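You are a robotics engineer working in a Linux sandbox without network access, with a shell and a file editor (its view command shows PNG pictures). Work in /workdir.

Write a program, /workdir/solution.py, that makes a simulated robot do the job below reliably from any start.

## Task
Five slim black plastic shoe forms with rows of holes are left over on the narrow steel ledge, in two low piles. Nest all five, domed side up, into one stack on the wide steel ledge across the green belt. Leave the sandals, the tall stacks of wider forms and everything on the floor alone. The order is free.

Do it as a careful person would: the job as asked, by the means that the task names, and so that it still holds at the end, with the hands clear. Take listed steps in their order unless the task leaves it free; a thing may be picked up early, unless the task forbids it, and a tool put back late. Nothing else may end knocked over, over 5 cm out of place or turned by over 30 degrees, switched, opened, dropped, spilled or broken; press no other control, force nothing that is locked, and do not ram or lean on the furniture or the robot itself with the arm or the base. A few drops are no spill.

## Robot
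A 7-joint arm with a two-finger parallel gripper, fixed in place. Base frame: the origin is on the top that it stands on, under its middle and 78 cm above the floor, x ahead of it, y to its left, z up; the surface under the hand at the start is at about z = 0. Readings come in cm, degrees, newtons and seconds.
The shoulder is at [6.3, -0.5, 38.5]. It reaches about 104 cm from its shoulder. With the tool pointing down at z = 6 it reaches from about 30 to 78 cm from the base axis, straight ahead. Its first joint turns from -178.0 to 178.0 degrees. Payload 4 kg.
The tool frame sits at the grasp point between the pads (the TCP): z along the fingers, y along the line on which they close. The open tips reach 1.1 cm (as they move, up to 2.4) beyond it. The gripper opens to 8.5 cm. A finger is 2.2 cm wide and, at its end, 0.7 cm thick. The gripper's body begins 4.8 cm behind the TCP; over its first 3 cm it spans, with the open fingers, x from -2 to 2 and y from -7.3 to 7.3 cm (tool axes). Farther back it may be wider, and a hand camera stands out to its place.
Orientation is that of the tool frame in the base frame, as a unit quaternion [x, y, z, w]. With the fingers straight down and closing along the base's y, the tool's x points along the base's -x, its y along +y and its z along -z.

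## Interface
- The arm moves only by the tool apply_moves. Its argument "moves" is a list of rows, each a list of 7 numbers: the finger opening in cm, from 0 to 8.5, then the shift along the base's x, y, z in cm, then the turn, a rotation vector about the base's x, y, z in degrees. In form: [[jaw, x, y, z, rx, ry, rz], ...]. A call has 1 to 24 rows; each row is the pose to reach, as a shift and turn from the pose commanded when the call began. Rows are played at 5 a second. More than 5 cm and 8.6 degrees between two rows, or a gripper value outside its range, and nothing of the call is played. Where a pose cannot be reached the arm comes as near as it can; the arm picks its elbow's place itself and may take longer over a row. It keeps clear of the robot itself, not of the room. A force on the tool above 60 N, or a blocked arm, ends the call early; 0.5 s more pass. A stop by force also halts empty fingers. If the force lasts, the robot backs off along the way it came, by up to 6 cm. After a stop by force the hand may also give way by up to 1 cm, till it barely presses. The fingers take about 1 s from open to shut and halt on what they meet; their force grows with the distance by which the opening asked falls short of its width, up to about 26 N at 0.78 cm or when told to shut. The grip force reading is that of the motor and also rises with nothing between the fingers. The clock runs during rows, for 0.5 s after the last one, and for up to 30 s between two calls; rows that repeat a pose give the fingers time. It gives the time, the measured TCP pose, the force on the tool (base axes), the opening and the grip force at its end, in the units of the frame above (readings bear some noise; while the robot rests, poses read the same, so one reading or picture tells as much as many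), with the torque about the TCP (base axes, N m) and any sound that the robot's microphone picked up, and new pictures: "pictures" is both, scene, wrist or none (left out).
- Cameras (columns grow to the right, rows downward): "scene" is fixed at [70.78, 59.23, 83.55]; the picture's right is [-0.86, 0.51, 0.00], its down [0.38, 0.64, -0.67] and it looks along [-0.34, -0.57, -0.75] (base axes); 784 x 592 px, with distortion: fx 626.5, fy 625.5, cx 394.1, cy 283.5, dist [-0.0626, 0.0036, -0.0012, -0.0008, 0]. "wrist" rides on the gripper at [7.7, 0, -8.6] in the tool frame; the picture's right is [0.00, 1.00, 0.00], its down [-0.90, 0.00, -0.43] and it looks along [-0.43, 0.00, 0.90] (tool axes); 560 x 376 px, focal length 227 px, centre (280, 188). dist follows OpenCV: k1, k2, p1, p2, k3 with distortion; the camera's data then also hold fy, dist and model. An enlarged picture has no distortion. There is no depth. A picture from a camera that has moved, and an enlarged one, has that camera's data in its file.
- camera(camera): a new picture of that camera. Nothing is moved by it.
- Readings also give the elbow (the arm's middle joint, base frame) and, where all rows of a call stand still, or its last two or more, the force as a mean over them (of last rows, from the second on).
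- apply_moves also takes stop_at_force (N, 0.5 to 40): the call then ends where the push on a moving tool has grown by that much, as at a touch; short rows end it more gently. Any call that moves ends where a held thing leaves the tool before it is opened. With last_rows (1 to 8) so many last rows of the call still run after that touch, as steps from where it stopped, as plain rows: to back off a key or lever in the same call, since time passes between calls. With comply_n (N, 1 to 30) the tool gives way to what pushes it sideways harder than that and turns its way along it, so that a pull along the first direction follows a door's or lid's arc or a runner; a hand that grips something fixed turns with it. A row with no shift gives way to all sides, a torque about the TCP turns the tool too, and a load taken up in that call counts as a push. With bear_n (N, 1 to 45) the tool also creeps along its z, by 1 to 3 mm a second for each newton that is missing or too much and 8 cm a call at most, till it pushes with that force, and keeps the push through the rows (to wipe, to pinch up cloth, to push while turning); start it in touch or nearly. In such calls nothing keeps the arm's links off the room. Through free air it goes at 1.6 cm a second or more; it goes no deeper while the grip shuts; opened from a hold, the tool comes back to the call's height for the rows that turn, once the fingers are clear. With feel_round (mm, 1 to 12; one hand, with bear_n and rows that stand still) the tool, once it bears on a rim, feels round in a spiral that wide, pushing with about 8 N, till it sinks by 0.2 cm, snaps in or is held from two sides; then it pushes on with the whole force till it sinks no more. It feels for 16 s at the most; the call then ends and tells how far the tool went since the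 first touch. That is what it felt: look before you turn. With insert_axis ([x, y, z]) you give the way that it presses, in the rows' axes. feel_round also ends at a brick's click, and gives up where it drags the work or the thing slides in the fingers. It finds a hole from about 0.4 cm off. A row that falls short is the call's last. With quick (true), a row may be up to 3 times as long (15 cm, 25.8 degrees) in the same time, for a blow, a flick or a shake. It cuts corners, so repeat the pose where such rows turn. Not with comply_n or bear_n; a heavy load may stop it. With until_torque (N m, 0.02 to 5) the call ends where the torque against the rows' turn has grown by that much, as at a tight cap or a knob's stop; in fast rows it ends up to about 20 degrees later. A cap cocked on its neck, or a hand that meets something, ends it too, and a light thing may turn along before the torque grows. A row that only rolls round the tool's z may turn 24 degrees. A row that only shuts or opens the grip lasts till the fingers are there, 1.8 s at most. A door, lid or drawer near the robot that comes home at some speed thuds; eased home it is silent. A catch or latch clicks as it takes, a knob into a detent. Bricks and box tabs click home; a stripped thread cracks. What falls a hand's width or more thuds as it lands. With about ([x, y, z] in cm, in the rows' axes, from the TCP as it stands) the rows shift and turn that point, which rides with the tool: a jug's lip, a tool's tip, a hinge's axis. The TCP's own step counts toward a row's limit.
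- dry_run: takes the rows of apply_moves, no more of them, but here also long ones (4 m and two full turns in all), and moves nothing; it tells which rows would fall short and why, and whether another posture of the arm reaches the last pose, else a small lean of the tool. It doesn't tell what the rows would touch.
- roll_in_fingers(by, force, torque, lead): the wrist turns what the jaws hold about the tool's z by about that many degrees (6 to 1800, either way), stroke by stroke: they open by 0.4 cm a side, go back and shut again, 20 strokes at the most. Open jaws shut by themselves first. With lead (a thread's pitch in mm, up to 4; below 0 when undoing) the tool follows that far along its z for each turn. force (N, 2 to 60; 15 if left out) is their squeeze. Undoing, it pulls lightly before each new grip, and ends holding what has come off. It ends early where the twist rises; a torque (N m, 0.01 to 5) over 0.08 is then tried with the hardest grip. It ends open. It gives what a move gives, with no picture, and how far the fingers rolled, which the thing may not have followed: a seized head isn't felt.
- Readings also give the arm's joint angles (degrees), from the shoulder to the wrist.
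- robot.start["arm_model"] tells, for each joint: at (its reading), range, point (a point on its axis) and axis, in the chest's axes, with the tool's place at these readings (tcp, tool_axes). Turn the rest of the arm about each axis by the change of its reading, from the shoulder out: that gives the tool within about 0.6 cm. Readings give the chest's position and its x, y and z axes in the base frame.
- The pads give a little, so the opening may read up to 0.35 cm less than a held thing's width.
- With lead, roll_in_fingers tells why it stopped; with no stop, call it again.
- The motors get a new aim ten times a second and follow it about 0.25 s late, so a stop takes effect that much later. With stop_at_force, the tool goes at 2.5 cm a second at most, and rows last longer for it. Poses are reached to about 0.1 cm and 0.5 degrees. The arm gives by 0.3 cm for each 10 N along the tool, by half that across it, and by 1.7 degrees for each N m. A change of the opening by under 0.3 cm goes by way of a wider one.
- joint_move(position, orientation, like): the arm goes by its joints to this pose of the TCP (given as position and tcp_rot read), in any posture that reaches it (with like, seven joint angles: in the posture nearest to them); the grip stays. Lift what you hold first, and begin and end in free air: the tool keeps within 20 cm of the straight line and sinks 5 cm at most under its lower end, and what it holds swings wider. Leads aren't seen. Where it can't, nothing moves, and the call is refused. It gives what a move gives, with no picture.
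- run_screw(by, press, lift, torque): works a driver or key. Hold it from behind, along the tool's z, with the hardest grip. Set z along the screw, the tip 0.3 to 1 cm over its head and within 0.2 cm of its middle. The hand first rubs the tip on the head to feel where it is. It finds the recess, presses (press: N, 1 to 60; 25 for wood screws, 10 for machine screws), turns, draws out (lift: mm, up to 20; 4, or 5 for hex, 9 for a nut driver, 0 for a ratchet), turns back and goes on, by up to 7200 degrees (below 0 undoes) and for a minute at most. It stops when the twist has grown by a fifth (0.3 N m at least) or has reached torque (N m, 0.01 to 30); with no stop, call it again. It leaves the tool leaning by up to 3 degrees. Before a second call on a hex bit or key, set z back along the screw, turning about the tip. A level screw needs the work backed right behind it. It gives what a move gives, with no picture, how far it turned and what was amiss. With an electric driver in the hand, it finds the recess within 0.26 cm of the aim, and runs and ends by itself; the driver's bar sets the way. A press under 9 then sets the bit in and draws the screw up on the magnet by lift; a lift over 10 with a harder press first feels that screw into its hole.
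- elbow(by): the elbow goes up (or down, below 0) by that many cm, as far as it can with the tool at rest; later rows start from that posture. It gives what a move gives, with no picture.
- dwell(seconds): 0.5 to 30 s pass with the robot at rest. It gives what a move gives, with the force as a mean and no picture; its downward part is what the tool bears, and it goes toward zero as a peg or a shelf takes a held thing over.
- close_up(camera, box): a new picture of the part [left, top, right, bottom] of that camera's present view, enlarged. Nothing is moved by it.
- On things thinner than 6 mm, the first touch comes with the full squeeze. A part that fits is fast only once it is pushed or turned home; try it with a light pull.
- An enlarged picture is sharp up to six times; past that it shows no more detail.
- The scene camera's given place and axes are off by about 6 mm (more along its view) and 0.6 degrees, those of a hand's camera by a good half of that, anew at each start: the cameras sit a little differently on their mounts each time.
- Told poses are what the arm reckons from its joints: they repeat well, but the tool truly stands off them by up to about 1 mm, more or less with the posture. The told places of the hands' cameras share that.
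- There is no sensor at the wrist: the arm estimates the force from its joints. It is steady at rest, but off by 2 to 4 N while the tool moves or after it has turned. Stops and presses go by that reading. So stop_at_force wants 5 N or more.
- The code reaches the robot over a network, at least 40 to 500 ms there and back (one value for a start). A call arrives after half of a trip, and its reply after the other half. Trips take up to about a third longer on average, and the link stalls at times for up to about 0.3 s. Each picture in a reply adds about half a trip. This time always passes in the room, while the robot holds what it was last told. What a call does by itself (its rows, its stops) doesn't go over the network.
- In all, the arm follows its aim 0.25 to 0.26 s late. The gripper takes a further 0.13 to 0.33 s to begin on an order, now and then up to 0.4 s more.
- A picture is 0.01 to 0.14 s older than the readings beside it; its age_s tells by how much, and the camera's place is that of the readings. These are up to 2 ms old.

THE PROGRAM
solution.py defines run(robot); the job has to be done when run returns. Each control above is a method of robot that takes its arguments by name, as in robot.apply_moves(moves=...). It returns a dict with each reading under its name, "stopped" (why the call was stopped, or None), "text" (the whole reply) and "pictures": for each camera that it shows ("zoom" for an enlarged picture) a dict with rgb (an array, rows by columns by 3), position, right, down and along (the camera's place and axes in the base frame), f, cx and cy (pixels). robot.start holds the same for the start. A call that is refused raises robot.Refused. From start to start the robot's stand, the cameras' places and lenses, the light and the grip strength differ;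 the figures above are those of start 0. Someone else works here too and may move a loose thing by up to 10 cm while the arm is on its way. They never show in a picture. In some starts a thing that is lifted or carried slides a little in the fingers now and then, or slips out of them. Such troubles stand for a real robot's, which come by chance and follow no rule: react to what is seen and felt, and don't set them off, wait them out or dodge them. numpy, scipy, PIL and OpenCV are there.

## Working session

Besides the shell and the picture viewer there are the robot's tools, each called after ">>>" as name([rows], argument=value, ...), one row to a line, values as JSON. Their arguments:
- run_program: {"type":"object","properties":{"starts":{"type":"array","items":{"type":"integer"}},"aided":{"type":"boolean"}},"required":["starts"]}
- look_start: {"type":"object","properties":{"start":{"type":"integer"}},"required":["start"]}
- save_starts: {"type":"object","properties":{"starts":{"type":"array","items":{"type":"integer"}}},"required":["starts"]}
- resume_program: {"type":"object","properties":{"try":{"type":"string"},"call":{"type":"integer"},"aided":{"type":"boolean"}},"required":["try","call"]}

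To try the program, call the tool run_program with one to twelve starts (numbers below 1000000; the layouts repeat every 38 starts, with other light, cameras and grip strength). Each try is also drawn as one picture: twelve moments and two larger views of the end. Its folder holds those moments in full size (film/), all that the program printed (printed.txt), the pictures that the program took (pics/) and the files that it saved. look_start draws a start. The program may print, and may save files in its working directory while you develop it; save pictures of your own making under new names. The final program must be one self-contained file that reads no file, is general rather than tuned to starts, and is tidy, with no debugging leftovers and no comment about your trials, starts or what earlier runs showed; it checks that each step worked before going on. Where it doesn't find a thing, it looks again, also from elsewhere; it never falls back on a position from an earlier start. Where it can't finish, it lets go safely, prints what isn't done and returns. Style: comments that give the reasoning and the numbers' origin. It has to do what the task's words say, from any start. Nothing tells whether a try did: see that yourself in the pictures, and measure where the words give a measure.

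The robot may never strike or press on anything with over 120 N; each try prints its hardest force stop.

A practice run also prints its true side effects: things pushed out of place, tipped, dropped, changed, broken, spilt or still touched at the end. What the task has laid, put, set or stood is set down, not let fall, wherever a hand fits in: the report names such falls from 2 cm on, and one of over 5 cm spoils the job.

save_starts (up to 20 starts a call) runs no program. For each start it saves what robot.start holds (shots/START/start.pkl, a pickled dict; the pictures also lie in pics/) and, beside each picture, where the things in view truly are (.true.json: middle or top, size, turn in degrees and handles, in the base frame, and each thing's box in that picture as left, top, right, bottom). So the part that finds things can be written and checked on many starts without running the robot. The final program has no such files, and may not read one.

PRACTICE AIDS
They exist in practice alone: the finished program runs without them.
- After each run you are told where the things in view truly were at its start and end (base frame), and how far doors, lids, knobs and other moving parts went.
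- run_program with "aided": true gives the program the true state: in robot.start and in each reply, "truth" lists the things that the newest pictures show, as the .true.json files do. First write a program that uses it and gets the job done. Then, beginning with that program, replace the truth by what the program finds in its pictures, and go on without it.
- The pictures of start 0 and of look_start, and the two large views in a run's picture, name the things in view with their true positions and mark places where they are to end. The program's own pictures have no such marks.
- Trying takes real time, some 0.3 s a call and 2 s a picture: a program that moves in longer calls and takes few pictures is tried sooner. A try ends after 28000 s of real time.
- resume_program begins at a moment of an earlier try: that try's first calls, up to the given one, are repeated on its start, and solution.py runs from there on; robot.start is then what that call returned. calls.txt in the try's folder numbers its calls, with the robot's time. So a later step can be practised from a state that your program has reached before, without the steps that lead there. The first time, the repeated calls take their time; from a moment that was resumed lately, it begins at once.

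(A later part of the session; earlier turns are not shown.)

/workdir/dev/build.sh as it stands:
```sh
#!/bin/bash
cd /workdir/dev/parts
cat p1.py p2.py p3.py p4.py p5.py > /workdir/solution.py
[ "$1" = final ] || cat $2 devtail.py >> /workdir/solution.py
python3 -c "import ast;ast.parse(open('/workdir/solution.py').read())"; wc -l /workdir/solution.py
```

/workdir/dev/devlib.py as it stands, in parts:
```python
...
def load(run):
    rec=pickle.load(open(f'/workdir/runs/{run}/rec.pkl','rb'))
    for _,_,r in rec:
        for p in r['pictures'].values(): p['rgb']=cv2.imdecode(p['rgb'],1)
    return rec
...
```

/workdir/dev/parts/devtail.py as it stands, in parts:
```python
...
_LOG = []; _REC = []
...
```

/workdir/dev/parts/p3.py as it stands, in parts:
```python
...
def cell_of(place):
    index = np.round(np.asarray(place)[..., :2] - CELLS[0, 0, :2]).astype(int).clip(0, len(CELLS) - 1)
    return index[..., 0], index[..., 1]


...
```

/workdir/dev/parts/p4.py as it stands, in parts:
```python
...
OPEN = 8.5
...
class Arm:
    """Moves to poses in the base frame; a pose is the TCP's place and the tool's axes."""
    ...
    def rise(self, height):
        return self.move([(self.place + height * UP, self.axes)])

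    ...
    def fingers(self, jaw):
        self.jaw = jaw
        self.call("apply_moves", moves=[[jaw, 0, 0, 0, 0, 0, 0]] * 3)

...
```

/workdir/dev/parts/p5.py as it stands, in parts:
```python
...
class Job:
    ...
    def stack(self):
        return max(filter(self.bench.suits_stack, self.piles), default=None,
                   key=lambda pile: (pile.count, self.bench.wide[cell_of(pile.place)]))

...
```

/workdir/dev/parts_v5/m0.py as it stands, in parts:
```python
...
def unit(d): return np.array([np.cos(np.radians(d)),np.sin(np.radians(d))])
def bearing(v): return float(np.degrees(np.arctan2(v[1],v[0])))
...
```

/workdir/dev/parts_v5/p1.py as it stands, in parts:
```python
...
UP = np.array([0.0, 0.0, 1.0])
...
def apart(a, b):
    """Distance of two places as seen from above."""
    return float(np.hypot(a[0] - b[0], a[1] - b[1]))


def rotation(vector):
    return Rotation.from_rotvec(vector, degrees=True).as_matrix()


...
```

```bash
cd /workdir; for s in 43 44 47; do echo == $s; python3 dev/lh.py 023_start$s | grep -v "^       true" | cut -c1-200; done
```

```text
== 43
9 SO  [(63.5,-14.9 h-178 n2)] 
13 SO  [(63.5,-14.9 h-178 n2) (77.5,1.9 h123 n3)] 
22 pick [(77.4,1.9 h123 n3)]
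28 DROPPED
34 SO  [(63.5,-14.9 h-178 n2) (77.3,1.8 h122 n2) (85.0,8.9,3.4 h133 t167 n1)] 
36 pinch [(85.0,8.9,3.4 h133 t167 n1)]
43 turn_over [(48.0,45.0 h135 n1)]
56 SO  [(63.5,-14.9 h-178 n2) (77.3,1.8 h122 n2) (46.9,44.6 h-45 n1)] 
65 pick [(47.1,44.7 h-46 n1)]
91 pick [(77.2,1.7 h122 n2)]
97 < nest False 
104 SO  [(63.5,-14.9 h-178 n2) (77.2,1.7 h122 n1) (32.9,33.3 h-119 n1) (43.0,46.1 h-129 n1)] 
113 pick [(32.9,33.3 h-120 n1)]
  ! #120 apply5 t331.1 p[37.94, 39.83, 4.14] w4.99 J7 4 PIC stopped in row 5: the held thing left the tool; the co
120 < nest False 
126 SO  [(63.5,-14.9 h-178 n2) (77.2,1.7 h122 n1) (33.4,34.3 h-144 n1) (43.0,46.1 h-129 n1)] 
135 pick [(33.5,34.3 h-144 n1)]
163 pick [(77.0,1.6 h122 n1)]
  ! #169 apply22 t432.8 p[86.17, 11.76, 5.99] w5.03 J7 -23 stopped in row 10: the held thing left the tool; the co
175 SO  [(63.5,-14.9 h-178 n2) (43.3,46.5 h-129 n2) (85.4,12.1 h160 n1)] 
184 pick [(85.5,12.2 h161 n1)]
213 pick [(63.5,-14.9 h-178 n2)]
219 DROPPED
225 SO  [(43.4,46.8 h-130 n3) (63.5,-15.1 h180 n1) (64.5,-5.2,3.4 h160 t168 n1)] 
227 pinch [(64.5,-5.2,3.4 h160 t168 n1)]
234 DROPPED
240 SO  [(43.4,46.8 h-130 n3) (63.5,-15.1 h180 n1) (72.3,-0.1,3.4 h165 t168 n1)] 
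242 pinch [(72.3,-0.1,3.4 h165 t168 n1)]
249 DROPPED
255 SO  [(43.4,46.8 h-130 n3) (63.5,-15.1 h180 n1) (79.7,5.9,3.4 h176 t168 n1)] 
257 pinch [(79.7,5.9,3.4 h176 t168 n1)]
265 turn_over [(36.0,27.0 h135 n1)]
279 SO  [(43.4,46.8 h-130 n3) (63.5,-15.1 h180 n1) (34.4,28.0 h-44 n1)] 
288 pick [(34.4,28.1 h-45 n1)]
316 pick [(63.6,-15.2 h180 n1)]
  ! #322 apply22 t808.8 p[86.96, 18.16, 6.57] w4.99 J7 -4 stopped in row 22: the held thing left the tool; the com
328 SO  [(43.5,46.9 h-130 n4) (91.4,16.0 h-150 n1)] 
331 pinch [(91.4,15.9 h-150 n1)]
344 SO  [(43.5,46.9 h-130 n4) (85.2,12.2 h-172 n1)] 
353 pick [(85.3,12.2 h-172 n1)]
  ! #360 apply21 t906.9 p[44.18, 31.99, 4.37] w5.03 J7 -3 stopped in row 17: the held thing left the tool; the com
366 SO  [(43.5,46.9 h-130 n4) (49.7,35.8 h-144 n1)] 
375 pick [(49.7,35.7 h-144 n1)]
== 44
9 SO  [(60.1,-18.4 h-178 n2)] 
13 SO  [(60.1,-18.4 h-178 n2) (74.1,-1.6 h123 n3)] 
22 pick [(74.0,-1.6 h123 n3)]
28 DROPPED
34 SO  [(60.1,-18.4 h-178 n2) (74.8,6.9 h68 n1) (74.0,-1.6 h122 n2)] 
44 pick [(74.8,6.9 h68 n1)]
52 DROPPED
58 SO  [(60.1,-18.4 h-178 n2) (73.8,-1.7 h123 n2) (80.3,9.4 h123 n1)] 
67 pick [(80.5,9.4 h123 n1)]
75 DROPPED
81 SO  [(60.1,-18.4 h-178 n2) (73.8,-1.7 h123 n2) (83.6,10.4 h160 n1)] 
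90 pick [(83.8,10.5 h160 n1)]
98 DROPPED
104 SO  [(60.1,-18.4 h-178 n2) (73.8,-1.7 h123 n2) (85.7,15.2 h138 n1)] 
113 pick [(73.8,-1.8 h123 n2)]
138 pick [(73.8,-1.8 h123 n1)]
168 pick [(60.1,-18.5 h-178 n2)]
196 pick [(60.1,-18.5 h-178 n1)]
226 push [(85.9,15.4 h138 n1)]
237 SO  [(43.4,46.5 h-130 n4) (82.8,9.6 h142 n1)] 
246 pick [(83.0,9.7 h142 n1)]
== 47
9 SO  [(60.0,-18.5 h-178 n2)] 
13 SO  [(60.0,-18.5 h-178 n2) (74.0,-1.6 h123 n3)] 
22 pick [(74.0,-1.7 h123 n3)]
28 DROPPED
34 SO  [(60.0,-18.5 h-178 n2) (74.0,-1.7 h123 n2) (82.8,10.3,3.4 h180 t168 n1)] 
36 pinch [(82.8,10.3,3.4 h180 t168 n1)]
43 turn_over [(50.0,44.0 h135 n1)]
56 SO  [(60.0,-18.5 h-178 n2) (74.0,-1.7 h123 n2) (49.1,44.5 h-45 n1)] 
65 pick [(49.1,44.5 h-45 n1)]
91 pick [(73.8,-1.7 h123 n2)]
97 DROPPED
103 SO  [(60.0,-18.5 h-178 n2) (42.9,47.0 h-128 n1) (73.7,-1.9 h123 n1) (73.1,-0.9,0.6 h122 t4 n1)] 
105 pick [(73.1,-0.9,0.6 h122 t4 n1)]
111 < nest False 
118 SO  [(60.0,-18.5 h-178 n2) (73.7,-1.9 h123 n1) (42.9,47.1 h-128 n1) (36.1,38.3 h-130 n1)] 
127 pick [(36.0,38.3 h-130 n1)]
155 pick [(73.5,-1.9 h123 n1)]
  ! #162 apply3 t454.7 p[81.2, 4.87, 4.75] w5.04 J7 -28 stopped in row 1: the held thing left the tool; the comman
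163 DROPPED
169 SO  [(60.0,-18.5 h-178 n2) (43.2,47.5 h-128 n2) (77.5,7.0 h152 n1)] 
178 pick [(77.5,7.0 h152 n1)]
  ! #184 apply22 t510.2 p[84.16, 18.56, 5.58] w5.04 J7 -10 stopped in row 10: the held thing left the tool; the co
190 SO  [(60.0,-18.5 h-178 n2) (43.2,47.5 h-128 n2) (82.5,19.5 h169 n1)] 
199 pick [(82.6,19.6 h170 n1)]
228 pick [(60.0,-18.5 h-178 n2)]
  ! #234 apply17 t638.3 p[52.82, 37.56, 4.42] w5.52 J7 9 stopped in row 7: the held thing left the tool; the comma
240 SO  [(60.0,-18.5 h-178 n1) (43.4,48.0 h-129 n3) (52.0,36.5 h-134 n1)] 
249 pick [(51.9,36.6 h-134 n1)]
255 < nest False 
262 SO  [(60.0,-18.5 h-178 n1) (34.7,37.4 h-137 n1) (43.4,48.0 h-130 n3)] 
271 pick [(34.7,37.5 h-137 n1)]
299 pick [(60.0,-18.6 h-178 n1)]
  ! #305 apply22 t805.3 p[84.03, 11.31, 5.74] w4.97 J7 5 stopped in row 22: the held thing left the tool; the comm
311 SO  [(43.5,48.2 h-129 n4) (76.2,4.0 h-153 n1)] 
320 pick [(76.2,4.1 h-153 n1)]
  ! #326 apply22 t860.4 p[80.06, 29.02, 5.74] w5.04 J7 5 stopped in row 17: the held thing left the tool; the comm
332 SO  [(43.5,48.2 h-129 n4) (81.3,27.9 h-167 n1)] 
341 pick [(81.3,28.0 h-167 n1)]
```

```bash
cd /workdir; for s in 48 49 50; do echo == $s; python3 dev/lh.py 023_start$s | grep -v "^       true" | cut -c1-200; done; python3 - <<'E'
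import pickle,glob,numpy as np
for f in sorted(glob.glob('runs/023_*/rec.pkl')):
    r=pickle.load(open(f,'rb')); J=np.array([q['joint angles'] for n,k,q in r if 'position' in q]); F=np.array([np.linalg.norm(q['contact_force']) for n,k,q in r if 'position' in q])
    print(f[5:17],len(J),J.min(0).round(0),J.max(0).round(0),sum(n=='elbow' for n,k,q in r), F.max().round(1), F.argmax()+1)
E
```

```text
== 48
8 SO  [(42.6,40.5 h-57 n3)] 
12 SO  [(42.6,40.5 h-57 n3) (56.6,57.3 h2 n2)] 
22 pick [(42.6,40.5 h-57 n3)]
28 DROPPED
35 SO  [(56.6,57.3 h2 n2) (42.7,40.7 h-57 n2) (30.5,28.1,3.4 h-48 t167 n1)] 
37 pinch [(30.5,28.1,3.4 h-48 t167 n1)]
45 DROPPED
51 SO  [(56.6,57.3 h2 n2) (42.7,40.7 h-57 n2) (31.1,24.5,3.4 h115 t167 n1)] 
53 pinch [(31.1,24.5,3.4 h115 t167 n1)]
59 turn_over [(32.0,23.0 h120 n1)]
73 SO  [(56.6,57.3 h2 n2) (42.7,40.7 h-57 n2) (31.9,23.6 h-62 n1)] 
83 pick [(31.9,23.5 h-62 n1)]
110 pick [(42.6,40.6 h-57 n2)]
116 DROPPED
123 SO  [(56.6,57.3 h2 n2) (61.1,-23.0 h158 n1) (35.8,31.0 h-76 n1) (42.5,40.6 h-57 n1)] 
132 pick [(35.8,30.9 h-77 n1)]
140 DROPPED
147 SO  [(56.6,57.3 h2 n2) (61.1,-23.0 h158 n1) (42.5,40.6 h-57 n1) (32.3,23.1 h-68 n1)] 
156 pick [(32.3,23.0 h-68 n1)]
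185 pick [(42.5,40.5 h-56 n1)]
215 pick [(56.6,57.5 h2 n2)]
244 pick [(56.7,57.5 h3 n1)]
== 49
8 SO  [(63.8,-15.0 h-178 n2)] 
12 SO  [(63.8,-15.0 h-178 n2) (77.7,1.8 h123 n3)] 
21 pick [(77.8,1.7 h123 n3)]
27 DROPPED
33 SO  [(63.8,-15.0 h-178 n2) (77.8,1.8 h123 n2) (84.4,14.3 h154 n1)] 
42 pick [(84.6,14.3 h154 n1)]
50 DROPPED
56 SO  [(63.8,-15.0 h-178 n2) (77.8,1.8 h123 n2) (85.3,16.0 h146 n1)] 
65 pick [(85.5,16.1 h147 n1)]
73 DROPPED
79 SO  [(63.8,-15.0 h-178 n2) (77.8,1.8 h123 n2) (85.6,17.0 h156 n1)] 
88 pick [(85.8,17.0 h156 n1)]
115 pick [(77.9,1.7 h123 n2)]
121 DROPPED
127 SO  [(63.8,-15.0 h-178 n2) (43.1,45.8 h-129 n1) (77.7,1.7 h123 n1) (89.1,15.2,3.5 h147 t167 n1)] 
129 push [(89.1,15.2,3.5 h147 t167 n1)]
139 SO  [(63.8,-15.0 h-178 n2) (43.1,45.8 h-129 n1) (77.7,1.7 h123 n1) (81.9,14.2,3.5 h159 t168 n1)] 
141 pinch [(81.9,14.2,3.5 h159 t168 n1)]
148 turn_over [(36.0,26.0 h135 n1)]
162 SO  [(63.8,-15.0 h-178 n2) (43.1,45.8 h-129 n1) (77.7,1.7 h123 n1) (35.0,26.5 h-45 n1)] 
171 pick [(35.0,26.6 h-45 n1)]
199 pick [(77.8,1.7 h124 n1)]
229 pick [(63.9,-15.0 h-178 n2)]
257 pick [(63.9,-15.0 h-178 n1)]
== 50
9 SO  [(60.1,-18.4 h-178 n2)] 
13 SO  [(60.1,-18.4 h-178 n2) (74.1,-1.6 h123 n3)] 
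22 pick [(74.2,-1.6 h123 n3)]
28 DROPPED
34 SO  [(60.1,-18.4 h-178 n2) (74.2,-1.6 h123 n2) (86.7,7.3 h74 n1)] 
43 pick [(74.3,-1.7 h123 n2)]
68 pick [(74.4,-1.6 h123 n1)]
76 DROPPED
82 SO  [(60.1,-18.4 h-178 n2) (86.7,7.3 h74 n1) (43.1,46.0 h-129 n1) (74.2,2.7 h97 n1)] 
91 pick [(74.2,2.6 h97 n1)]
99 DROPPED
105 SO  [(60.1,-18.4 h-178 n2) (43.1,46.0 h-129 n1) (67.4,2.0 h86 n1) (86.8,7.3 h75 n1)] 
114 pick [(67.5,2.0 h86 n1)]
122 DROPPED
128 SO  [(60.1,-18.4 h-178 n2) (43.1,46.0 h-129 n1) (86.8,7.3 h75 n1) (69.3,-1.5 h122 n1)] 
137 pick [(69.3,-1.5 h122 n1)]
167 pick [(60.2,-18.5 h-178 n2)]
195 pick [(60.2,-18.5 h-178 n1)]
225 push [(87.0,7.2 h74 n1)]
236 SO  [(43.8,46.6 h-130 n4) (80.7,5.6 h76 n1)] 
245 pinch [(80.8,5.5 h76 n1)]
258 SO  [(43.8,46.6 h-130 n4) (79.7,3.9 h-177 n1)] 
267 pick [(79.8,3.9 h-177 n1)]
023_start43/ 397 [ -45.    9.  -51.   14.  -39.  -23. -163.] [110. 100.  58. 127.  69. 100.  74.] 1 6.0 335
023_start44/ 269 [ -31.   14.  -23.    2.  -59.  -25. -107.] [ 70.  89.  60. 124.  15.  98.  80.] 0 4.8 231
023_start47/ 364 [ -64.    9.  -51.    2.  -35.  -18. -123.] [ 77. 103.  30. 122.  42. 106.  74.] 0 10.1 255
023_start48/ 268 [ -23.    9.  -34.   23. -115.   -6. -145.] [113.  91.  69. 140.  38.  85. 127.] 1 5.3 10
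023_start49/ 281 [ -17.   11.  -42.   20.  -69.  -13. -159.] [113.  91.  62. 125.  53.  90.  78.] 1 5.2 17
023_start50/ 290 [ -67.   16.  -53.    2.  -42.   10. -102.] [ 59.  88.  40. 112.  44.  94.  76.] 0 6.9 3
```

```bash
cd /workdir/dev; cp -r parts parts_v6; cat > parts/x5.py <<'E'

# dev: drop carried forms on purpose, on or right beside a pile or the stack
import zlib
_move = Arm.move; _carry = Job.carry; _lined = Job.lined_up; _S = dict(on=False, n=0, m=0, rng=None)
def _drop(arm):
    rng = _S['rng']
    _move(arm, [(arm.place + rng.uniform(0.5, 1.5) * UP, rotation(rng.normal(0, 1, 3) * [6, 6, 18]) @ arm.axes)])
    arm.fingers(OPEN); _LOG.append('DROPPED'); return False
def _carry2(self, held, goal):
    if _S['rng'] is None: _S['rng'] = np.random.default_rng(zlib.crc32(self.arm.robot.start['pictures']['wrist']['rgb'].tobytes()))
    _S['on'] = _S['n'] < 3 and any(apart(p.place, self.arm.place) < 3 and self.bench.narrow[cell_of(p.place)] > -5 for p in self.piles)
    return _carry(self, held, goal)
def _move2(self, poses, *a, **k):
    if _S['on']:
        _S['on'] = False; _S['n'] += 1; rng = _S['rng']
        _move(self, poses[:1], *a, **k)
        _move(self, [(self.place + np.r_[rng.uniform(1.5, 5.5) * unit(bearing(poses[min(3, len(poses) - 1)][0] - self.place) + rng.normal(0, 50)), 0], self.axes)])
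        return _drop(self)
    return _move(self, poses, *a, **k)
def _lined2(self, held, stack):
    if _S['m'] < 1 and _S['rng'].random() < 0.35:
        _S['m'] += 1; rng = _S['rng']; arm = self.arm
        arm.rise(2.5); _move(arm, [(arm.place + stack.axes @ [rng.normal(0, 2), -rng.uniform(2, 9), 0], arm.axes)])
        return _drop(arm)
    return _lined(self, held, stack)
Job.carry = _carry2; Arm.move = _move2; Job.lined_up = _lined2
E
./build.sh dev x5.py
```

```text
1357 /workdir/solution.py
```

>>> run_program(starts=[51,52,53,54,55,56], aided=true)

```text
start 51: the program ran to its end; ended at 1019 s after 409 calls; force stops 0; side effects: none; picture: runs/024_start51/film.png
truly, at the start (base frame, cm): slim shoe form middle [42.6, 40.6, 3.6], turned -147.0 degrees; wide steel ledge top [111.4, 30.1, 0.0], turned -135.0 degrees; slim shoe form middle [42.6, 40.6, 2.9], turned -147.0 degrees; slim shoe form middle [42.6, 40.5, 2.3], turned -147.0 degrees; slim shoe form middle [56.6, 57.4, 3.0], turned -88.0 degrees; slim shoe form middle [56.6, 57.4, 2.3], turned -88.0 degrees; sandal strap middle [52.1, 16.5, 5.7], turned to -0.0 degrees (shut 0.0, open 125.0); sandal middle [51.3, 18.4, 3.5], turned -152.0 degrees; sandal strap middle [61.9, 24.8, 5.7], turned to -0.0 degrees (shut 0.0, open 125.0); sandal strap middle [32.3, -5.2, 5.7], turned to -0.0 degrees (shut 0.0, open 125.0); sandal middle [60.4, 26.0, 3.5], turned -137.0 degrees; sandal middle [30.6, -4.2, 3.5], turned -131.0 degrees
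truly, at the end (base frame, cm): slim shoe form middle [66.9, -9.9, 2.3], turned 77.0 degrees; slim shoe form middle [66.9, -9.8, 2.9], turned 77.0 degrees; slim shoe form middle [66.8, -9.8, 3.5], turned 77.0 degrees; slim shoe form middle [66.7, -9.8, 4.1], turned 77.0 degrees; slim shoe form middle [66.5, -9.8, 4.7], turned 77.0 degrees; sandal strap middle [52.1, 16.5, 5.7], turned to -0.0 degrees (shut 0.0, open 125.0); sandal middle [51.3, 18.4, 3.5], turned -152.0 degrees; sandal strap middle [32.3, -5.2, 5.7], turned to -0.0 degrees (shut 0.0, open 125.0); sandal strap middle [61.9, 24.8, 5.7], turned to -0.0 degrees (shut 0.0, open 125.0); sandal middle [60.4, 26.0, 3.5], turned -137.0 degrees; sandal middle [30.6, -4.2, 3.5], turned -131.0 degrees; direction switch middle [37.8, -41.8, 8.5], turned to 0.0 degrees (shut 0.0, open 90.0)
truly, parts that move: sandal strap turns from 0 (shut) to 125 (open) degrees: -0 at the start, -0 to -0 on the way, -0 at the end; sandal strap turns from 0 (shut) to 125 (open) degrees: -0 at the start, -0 to -0 on the way, -0 at the end; sandal strap turns from 0 (shut) to 125 (open) degrees: -0 at the start, -0 to -0 on the way, -0 at the end; sandal strap turns from 0 (shut) to 125 (open) degrees: -0 at the start, -0 to -0 on the way, -0 at the end; emergency stop slides from 0 (shut) to 8 (open) mm: 0 at the start, 0 to 0 on the way, 0 at the end; direction switch turns from 0 (shut) to 90 (open) degrees: 0 at the start, 0 to 0 on the way, 0 at the end; speed dial turns from 0 (shut) to 100 (open) degrees: 50 at the start, 50 to 50 on the way, 50 at the end; stop button slides from 0 (shut) to 5 (open) mm: -0 at the start, -0 to -0 on the way, -0 at the end
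Done: five forms are nested on the wide ledge.
calls 409 {'sort_out': 13, 'pick': 14, 'pinch': 2, 'turn_over': 2} lost 2

start 52: the program ran to its end; ended at 1283 s after 475 calls; force stops 0; side effects: none; picture: runs/024_start52/film.png
truly, at the start (base frame, cm): slim shoe form middle [77.6, 1.8, 3.6], turned 33.0 degrees; wide steel ledge top [8.8, 12.4, 0.0], turned 45.0 degrees; slim shoe form middle [77.6, 1.9, 2.9], turned 33.0 degrees; slim shoe form middle [77.6, 1.9, 2.3], turned 33.0 degrees; slim shoe form middle [63.6, -14.9, 3.0], turned 92.0 degrees; slim shoe form middle [63.6, -14.9, 2.3], turned 92.0 degrees; sandal strap middle [58.3, 17.7, 5.7], turned to -0.0 degrees (shut 0.0, open 125.0); sandal strap middle [68.2, 25.9, 5.7], turned to -0.0 degrees (shut 0.0, open 125.0); sandal middle [59.8, 16.4, 3.5], turned 43.0 degrees; sandal strap middle [45.5, 2.1, 5.7], turned to -0.0 degrees (shut 0.0, open 125.0); sandal middle [68.9, 24.1, 3.5], turned 28.0 degrees; sandal middle [47.1, 0.9, 3.5], turned 43.0 degrees; sandal strap middle [38.9, -6.1, 5.7], turned to -0.0 degrees (shut 0.0, open 125.0)
truly, at the end (base frame, cm): slim shoe form middle [43.8, 47.2, 2.3], turned 141.0 degrees; wide steel ledge top [8.8, 12.4, 0.0], turned 45.0 degrees; slim shoe form middle [43.7, 47.2, 4.7], turned 141.0 degrees; slim shoe form middle [43.8, 47.2, 4.1], turned 141.0 degrees; slim shoe form middle [43.7, 47.1, 2.9], turned 141.0 degrees; slim shoe form middle [43.7, 47.2, 3.5], turned 141.0 degrees; sandal strap middle [68.2, 25.9, 5.7], turned to -0.0 degrees (shut 0.0, open 125.0); sandal strap middle [58.3, 17.7, 5.7], turned to -0.0 degrees (shut 0.0, open 125.0); sandal middle [68.9, 24.1, 3.5], turned 28.0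 degrees; sandal middle [59.8, 16.4, 3.5], turned 43.0 degrees
truly, parts that move: sandal strap turns from 0 (shut) to 125 (open) degrees: -0 at the start, -0 to -0 on the way, -0 at the end; sandal strap turns from 0 (shut) to 125 (open) degrees: -0 at the start, -0 to -0 on the way, -0 at the end; sandal strap turns from 0 (shut) to 125 (open) degrees: -0 at the start, -0 to -0 on the way, -0 at the end; sandal strap turns from 0 (shut) to 125 (open) degrees: -0 at the start, -0 to -0 on the way, -0 at the end; sandal strap turns from 0 (shut) to 125 (open) degrees: -0 at the start, -0 to -0 on the way, -0 at the end; sandal strap turns from 0 (shut) to 125 (open) degrees: -0 at the start, -0 to -0 on the way, -0 at the end; sandal strap turns from 0 (shut) to 125 (open) degrees: -0 at the start, -0 to -0 on the way, -0 at the end; sandal strap turns from 0 (shut) to 125 (open) degrees: -0 at the start, -0 to -0 on the way, -0 at the end
Done: five forms are nested on the wide ledge.
calls 475 {'sort_out': 22, 'pick': 9, 'push': 11, 'pinch': 4, 'turn_over': 3} lost 0

start 53: the program ran to its end; ended at 1510 s after 527 calls; force stops 0; side effects: none; picture: runs/024_start53/film.png
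truly, at the start (base frame, cm): slim shoe form middle [74.1, -1.7, 3.6], turned 33.0 degrees; wide steel ledge top [5.3, 8.8, 0.0], turned 45.0 degrees; slim shoe form middle [74.1, -1.7, 2.9], turned 33.0 degrees; slim shoe form middle [74.0, -1.7, 2.3], turned 33.0 degrees; slim shoe form middle [60.1, -18.5, 3.0], turned 92.0 degrees; slim shoe form middle [60.0, -18.5, 2.3], turned 92.0 degrees; sandal strap middle [54.7, 14.1, 5.7], turned to -0.0 degrees (shut 0.0, open 125.0); sandal strap middle [42.0, -1.4, 5.7], turned to -0.0 degrees (shut 0.0, open 125.0); sandal middle [56.3, 12.9, 3.5], turned 43.0 degrees; sandal middle [43.5, -2.6, 3.5], turned 43.0 degrees; sandal strap middle [64.6, 22.4, 5.7], turned to -0.0 degrees (shut 0.0, open 125.0); sandal strap middle [35.3, -9.6, 5.7], turned to -0.0 degrees (shut 0.0, open 125.0); sandal middle [65.3, 20.5, 3.5], turned 28.0 degrees; sandal middle [36.0, -11.5, 3.5], turned 26.0 degrees; wide shoe form middle [47.1, -28.8, 14.0], turned 46.0 degrees; wide shoe form middle [47.1, -28.8, 13.4], turned 46.0 degrees
truly, at the end (base frame, cm): slim shoe form middle [45.0, 46.8, 3.5], turned 139.0 degrees; wide steel ledge top [5.3, 8.8, 0.0], turned 45.0 degrees; slim shoe form middle [45.0, 46.9, 2.3], turned 139.0 degrees; slim shoe form middle [45.0, 46.9, 2.9], turned 139.0 degrees; slim shoe form middle [44.9, 46.8, 4.1], turned 139.0 degrees; slim shoe form middle [44.9, 46.8, 4.7], turned 139.0 degrees; sandal strap middle [64.6, 22.4, 5.7], turned to -0.0 degrees (shut 0.0, open 125.0); sandal strap middle [54.7, 14.6, 5.7], turned to -0.0 degrees (shut 0.0, open 125.0); sandal middle [65.3, 20.5, 3.5], turned 28.0 degrees; sandal middle [56.1, 13.3, 3.5], turned 39.0 degrees
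truly, parts that move: sandal strap turns from 0 (shut) to 125 (open) degrees: -0 at the start, -0 to -0 on the way, -0 at the end; sandal strap turns from 0 (shut) to 125 (open) degrees: -0 at the start, -0 to -0 on the way, -0 at the end; sandal strap turns from 0 (shut) to 125 (open) degrees: -0 at the start, -0 to -0 on the way, -0 at the end; sandal strap turns from 0 (shut) to 125 (open) degrees: -0 at the start, -0 to -0 on the way, -0 at the end; sandal strap turns from 0 (shut) to 125 (open) degrees: -0 at the start, -0 to -0 on the way, -0 at the end; sandal strap turns from 0 (shut) to 125 (open) degrees: -0 at the start, -0 to -0 on the way, -0 at the end; sandal strap turns from 0 (shut) to 125 (open) degrees: -0 at the start, -0 to -0 on the way, -0 at the end; sandal strap turns from 0 (shut) to 125 (open) degrees: -0 at the start, -0 to -0 on the way, -0 at the end
Done: five forms are nested on the wide ledge.
calls 527 {'sort_out': 24, 'pick': 13, 'push': 9, 'pinch': 3, 'account_for_all': 1, 'turn_over': 1} lost 3

start 54: the program ran to its end; ended at 1279 s after 421 calls; force stops 0; side effects: none; picture: runs/024_start54/film.png
truly, at the start (base frame, cm): slim shoe form middle [42.6, 40.6, 3.6], turned -147.0 degrees; wide steel ledge top [111.4, 30.1, 0.0], turned -135.0 degrees; slim shoe form middle [42.6, 40.6, 2.9], turned -147.0 degrees; slim shoe form middle [42.6, 40.5, 2.3], turned -147.0 degrees; slim shoe form middle [56.6, 57.4, 3.0], turned -88.0 degrees; slim shoe form middle [56.6, 57.4, 2.3], turned -88.0 degrees; sandal strap middle [52.1, 16.5, 5.7], turned to -0.0 degrees (shut 0.0, open 125.0); sandal middle [51.3, 18.4, 3.5], turned -152.0 degrees; sandal strap middle [32.3, -5.2, 5.7], turned to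 -0.0 degrees (shut 0.0, open 125.0); sandal strap middle [61.9, 24.8, 5.7], turned to -0.0 degrees (shut 0.0, open 125.0); sandal middle [30.6, -4.2, 3.5], turned -131.0 degrees; sandal middle [60.4, 26.0, 3.5], turned -137.0 degrees; sandal strap middle [23.2, -13.7, 5.7], turned to -0.0 degrees (shut 0.0, open 125.0); sandal middle [22.0, -12.1, 3.5], turned -138.0 degrees
truly, at the end (base frame, cm): slim shoe form middle [67.3, -12.2, 2.3], turned 80.0 degrees; wide steel ledge top [111.4, 30.1, 0.0], turned -135.0 degrees; slim shoe form middle [67.0, -12.1, 2.9], turned 80.0 degrees; slim shoe form middle [67.0, -12.1, 3.5], turned 80.0 degrees; slim shoe form middle [66.9, -12.1, 4.1], turned 80.0 degrees; slim shoe form middle [67.0, -12.1, 4.7], turned 80.0 degrees; sandal strap middle [52.1, 16.5, 5.7], turned to -0.0 degrees (shut 0.0, open 125.0); sandal strap middle [32.3, -5.2, 5.7], turned to -0.0 degrees (shut 0.0, open 125.0); sandal middle [51.3, 18.4, 3.5], turned -152.0 degrees; sandal strap middle [61.9, 24.8, 5.7], turned to -0.0 degrees (shut 0.0, open 125.0); sandal middle [30.6, -4.2, 3.5], turned -131.0 degrees; emergency stop middle [44.8, -44.9, 10.0], slid to 0.0 (shut 0.0, open 0.8); sandal middle [60.4, 26.0, 3.5], turned -137.0 degrees; direction switch middle [37.8, -41.8, 8.5], turned to 0.0 degrees (shut 0.0, open 90.0)
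truly, parts that move: sandal strap turns from 0 (shut) to 125 (open) degrees: -0 at the start, -0 to -0 on the way, -0 at the end; sandal strap turns from 0 (shut) to 125 (open) degrees: -0 at the start, -0 to -0 on the way, -0 at the end; sandal strap turns from 0 (shut) to 125 (open) degrees: -0 at the start, -0 to -0 on the way, -0 at the end; sandal strap turns from 0 (shut) to 125 (open) degrees: -0 at the start, -0 to -0 on the way, -0 at the end; sandal strap turns from 0 (shut) to 125 (open) degrees: -0 at the start, -0 to -0 on the way, -0 at the end; emergency stop slides from 0 (shut) to 8 (open) mm: 0 at the start, 0 to 0 on the way, 0 at the end; direction switch turns from 0 (shut) to 90 (open) degrees: 0 at the start, 0 to 0 on the way, 0 at the end; speed dial turns from 0 (shut) to 100 (open) degrees: 50 at the start, 50 to 50 on the way, 50 at the end
Done: five forms are nested on the wide ledge.
calls 421 {'sort_out': 15, 'pick': 12, 'pinch': 3, 'turn_over': 1, 'account_for_all': 1} lost 3

start 55: the program ran to its end; ended at 903 s after 341 calls; force stops 0; side effects: none; picture: runs/024_start55/film.png
truly, at the start (base frame, cm): slim shoe form middle [77.6, 1.8, 3.6], turned 33.0 degrees; wide steel ledge top [8.8, 12.4, 0.0], turned 45.0 degrees; slim shoe form middle [77.6, 1.9, 2.9], turned 33.0 degrees; slim shoe form middle [77.6, 1.9, 2.3], turned 33.0 degrees; slim shoe form middle [63.6, -14.9, 3.0], turned 92.0 degrees; slim shoe form middle [63.6, -14.9, 2.3], turned 92.0 degrees; wide shoe form middle [50.6, -25.2, 14.0], turned 46.0 degrees; wide shoe form middle [50.7, -25.3, 13.4], turned 46.0 degrees; wide shoe form middle [50.7, -25.4, 12.8], turned 46.0 degrees; wide shoe form middle [50.8, -25.4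, 12.2], turned 46.0 degrees; wide shoe form middle [50.8, -25.5, 11.6], turned 46.0 degrees; wide shoe form middle [50.9, -25.5, 11.0], turned 46.0 degrees; wide shoe form middle [51.0, -25.6, 10.5], turned 46.0 degrees; wide shoe form middle [44.3, -32.9, 13.4], turned 45.0 degrees; wide shoe form middle [51.0, -25.7, 9.9], turned 46.0 degrees; wide shoe form middle [44.4, -33.0, 12.8], turned 45.0 degrees
truly, at the end (base frame, cm): slim shoe form middle [44.0, 47.2, 2.3], turned 139.0 degrees; wide steel ledge top [8.8, 12.4, 0.0], turned 45.0 degrees; slim shoe form middle [43.9, 47.0, 3.5], turned 139.0 degrees; slim shoe form middle [43.9, 47.0, 2.9], turned 139.0 degrees; slim shoe form middle [43.9, 47.1, 4.1], turned 139.0 degrees; slim shoe form middle [44.0, 47.1, 4.7], turned 139.0 degrees; sandal strap middle [68.2, 25.9, 5.7], turned to -0.0 degrees (shut 0.0, open 125.0); sandal strap middle [58.3, 17.7, 5.7], turned to -0.0 degrees (shut 0.0, open 125.0); sandal middle [68.9, 24.1, 3.5], turned 28.0 degrees; sandal middle [59.8, 16.4, 3.5], turned 43.0 degrees
truly, parts that move: sandal strap turns from 0 (shut) to 125 (open) degrees: -0 at the start, -0 to -0 on the way, -0 at the end; sandal strap turns from 0 (shut) to 125 (open) degrees: -0 at the start, -0 to -0 on the way, -0 at the end; sandal strap turns from 0 (shut) to 125 (open) degrees: -0 at the start, -0 to -0 on the way, -0 at the end; sandal strap turns from 0 (shut) to 125 (open) degrees: -0 at the start, -0 to -0 on the way, -0 at the end; sandal strap turns from 0 (shut) to 125 (open) degrees: -0 at the start, -0 to -0 on the way, -0 at the end; sandal strap turns from 0 (shut) to 125 (open) degrees: -0 at the start, -0 to -0 on the way, -0 at the end; sandal strap turns from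 0 (shut) to 125 (open) degrees: -0 at the start, -0 to -0 on the way, -0 at the end; sandal strap turns from 0 (shut) to 125 (open) degrees: -0 at the start, -0 to -0 on the way, -0 at the end
Done: five forms are nested on the wide ledge.
calls 341 {'sort_out': 13, 'pick': 9, 'pinch': 2, 'turn_over': 2, 'push': 5} lost 0

start 56: the program ran to its end; ended at 1479 s after 509 calls; force stops 0; side effects: none; picture: runs/024_start56/film.png
truly, at the start (base frame, cm): slim shoe form middle [74.1, -1.7, 3.6], turned 33.0 degrees; slim shoe form middle [74.1, -1.7, 2.9], turned 33.0 degrees; slim shoe form middle [74.0, -1.6, 2.3], turned 33.0 degrees; slim shoe form middle [60.1, -18.5, 3.0], turned 92.0 degrees; slim shoe form middle [60.0, -18.5, 2.3], turned 92.0 degrees; wide shoe form middle [47.1, -28.8, 14.0], turned 46.0 degrees; wide shoe form middle [47.1, -28.8, 13.4], turned 46.0 degrees; wide shoe form middle [47.2, -28.9, 12.8], turned 46.0 degrees; wide shoe form middle [47.2, -28.9, 12.2], turned 46.0 degrees; wide shoe form middle [47.3, -29.0, 11.6], turned 46.0 degrees; wide shoe form middle [47.4, -29.0, 11.0], turned 46.0 degrees; wide shoe form middle [47.4, -29.1, 10.5], turned 46.0 degrees; wide shoe form middle [47.5, -29.2, 9.9], turned 46.0 degrees; wide shoe form middle [47.6, -29.3, 9.3], turned 46.0 degrees; wide shoe form middle [40.8, -36.4, 13.4], turned 45.0 degrees; wide shoe form middle [47.7, -29.3, 8.7], turned 46.0 degrees
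truly, at the end (base frame, cm): slim shoe form middle [44.3, 46.9, 2.3], turned 139.0 degrees; slim shoe form middle [44.3, 46.9, 3.5], turned 139.0 degrees; slim shoe form middle [44.3, 46.9, 2.9], turned 139.0 degrees; slim shoe form middle [44.3, 47.0, 4.1], turned 139.0 degrees; slim shoe form middle [44.3, 47.0, 4.7], turned 139.0 degrees; sandal strap middle [64.6, 22.4, 5.7], turned to -0.0 degrees (shut 0.0, open 125.0); sandal strap middle [54.7, 14.1, 5.7], turned to -0.0 degrees (shut 0.0, open 125.0); sandal middle [65.3, 20.5, 3.5], turned 28.0 degrees; sandal middle [56.3, 12.9, 3.5], turned 43.0 degrees; sandal strap middle [84.4, 44.1, 5.7], turned to -0.0 degrees (shut 0.0, open 125.0); sandal middle [86.1, 43.1, 3.5], turned 49.0 degrees
truly, parts that move: sandal strap turns from 0 (shut) to 125 (open) degrees: -0 at the start, -0 to -0 on the way, -0 at the end; sandal strap turns from 0 (shut) to 125 (open) degrees: -0 at the start, -0 to -0 on the way, -0 at the end; sandal strap turns from 0 (shut) to 125 (open) degrees: -0 at the start, -0 to -0 on the way, -0 at the end; sandal strap turns from 0 (shut) to 125 (open) degrees: -0 at the start, -0 to -0 on the way, -0 at the end; sandal strap turns from 0 (shut) to 125 (open) degrees: -0 at the start, -0 to -0 on the way, -0 at the end; sandal strap turns from 0 (shut) to 125 (open) degrees: -0 at the start, -0 to -0 on the way, -0 at the end; sandal strap turns from 0 (shut) to 125 (open) degrees: -0 at the start, -0 to -0 on the way, -0 at the end
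Done: five forms are nested on the wide ledge.
calls 509 {'sort_out': 17, 'pick': 15, 'pinch': 3, 'turn_over': 1, 'account_for_all': 3} lost 0
```

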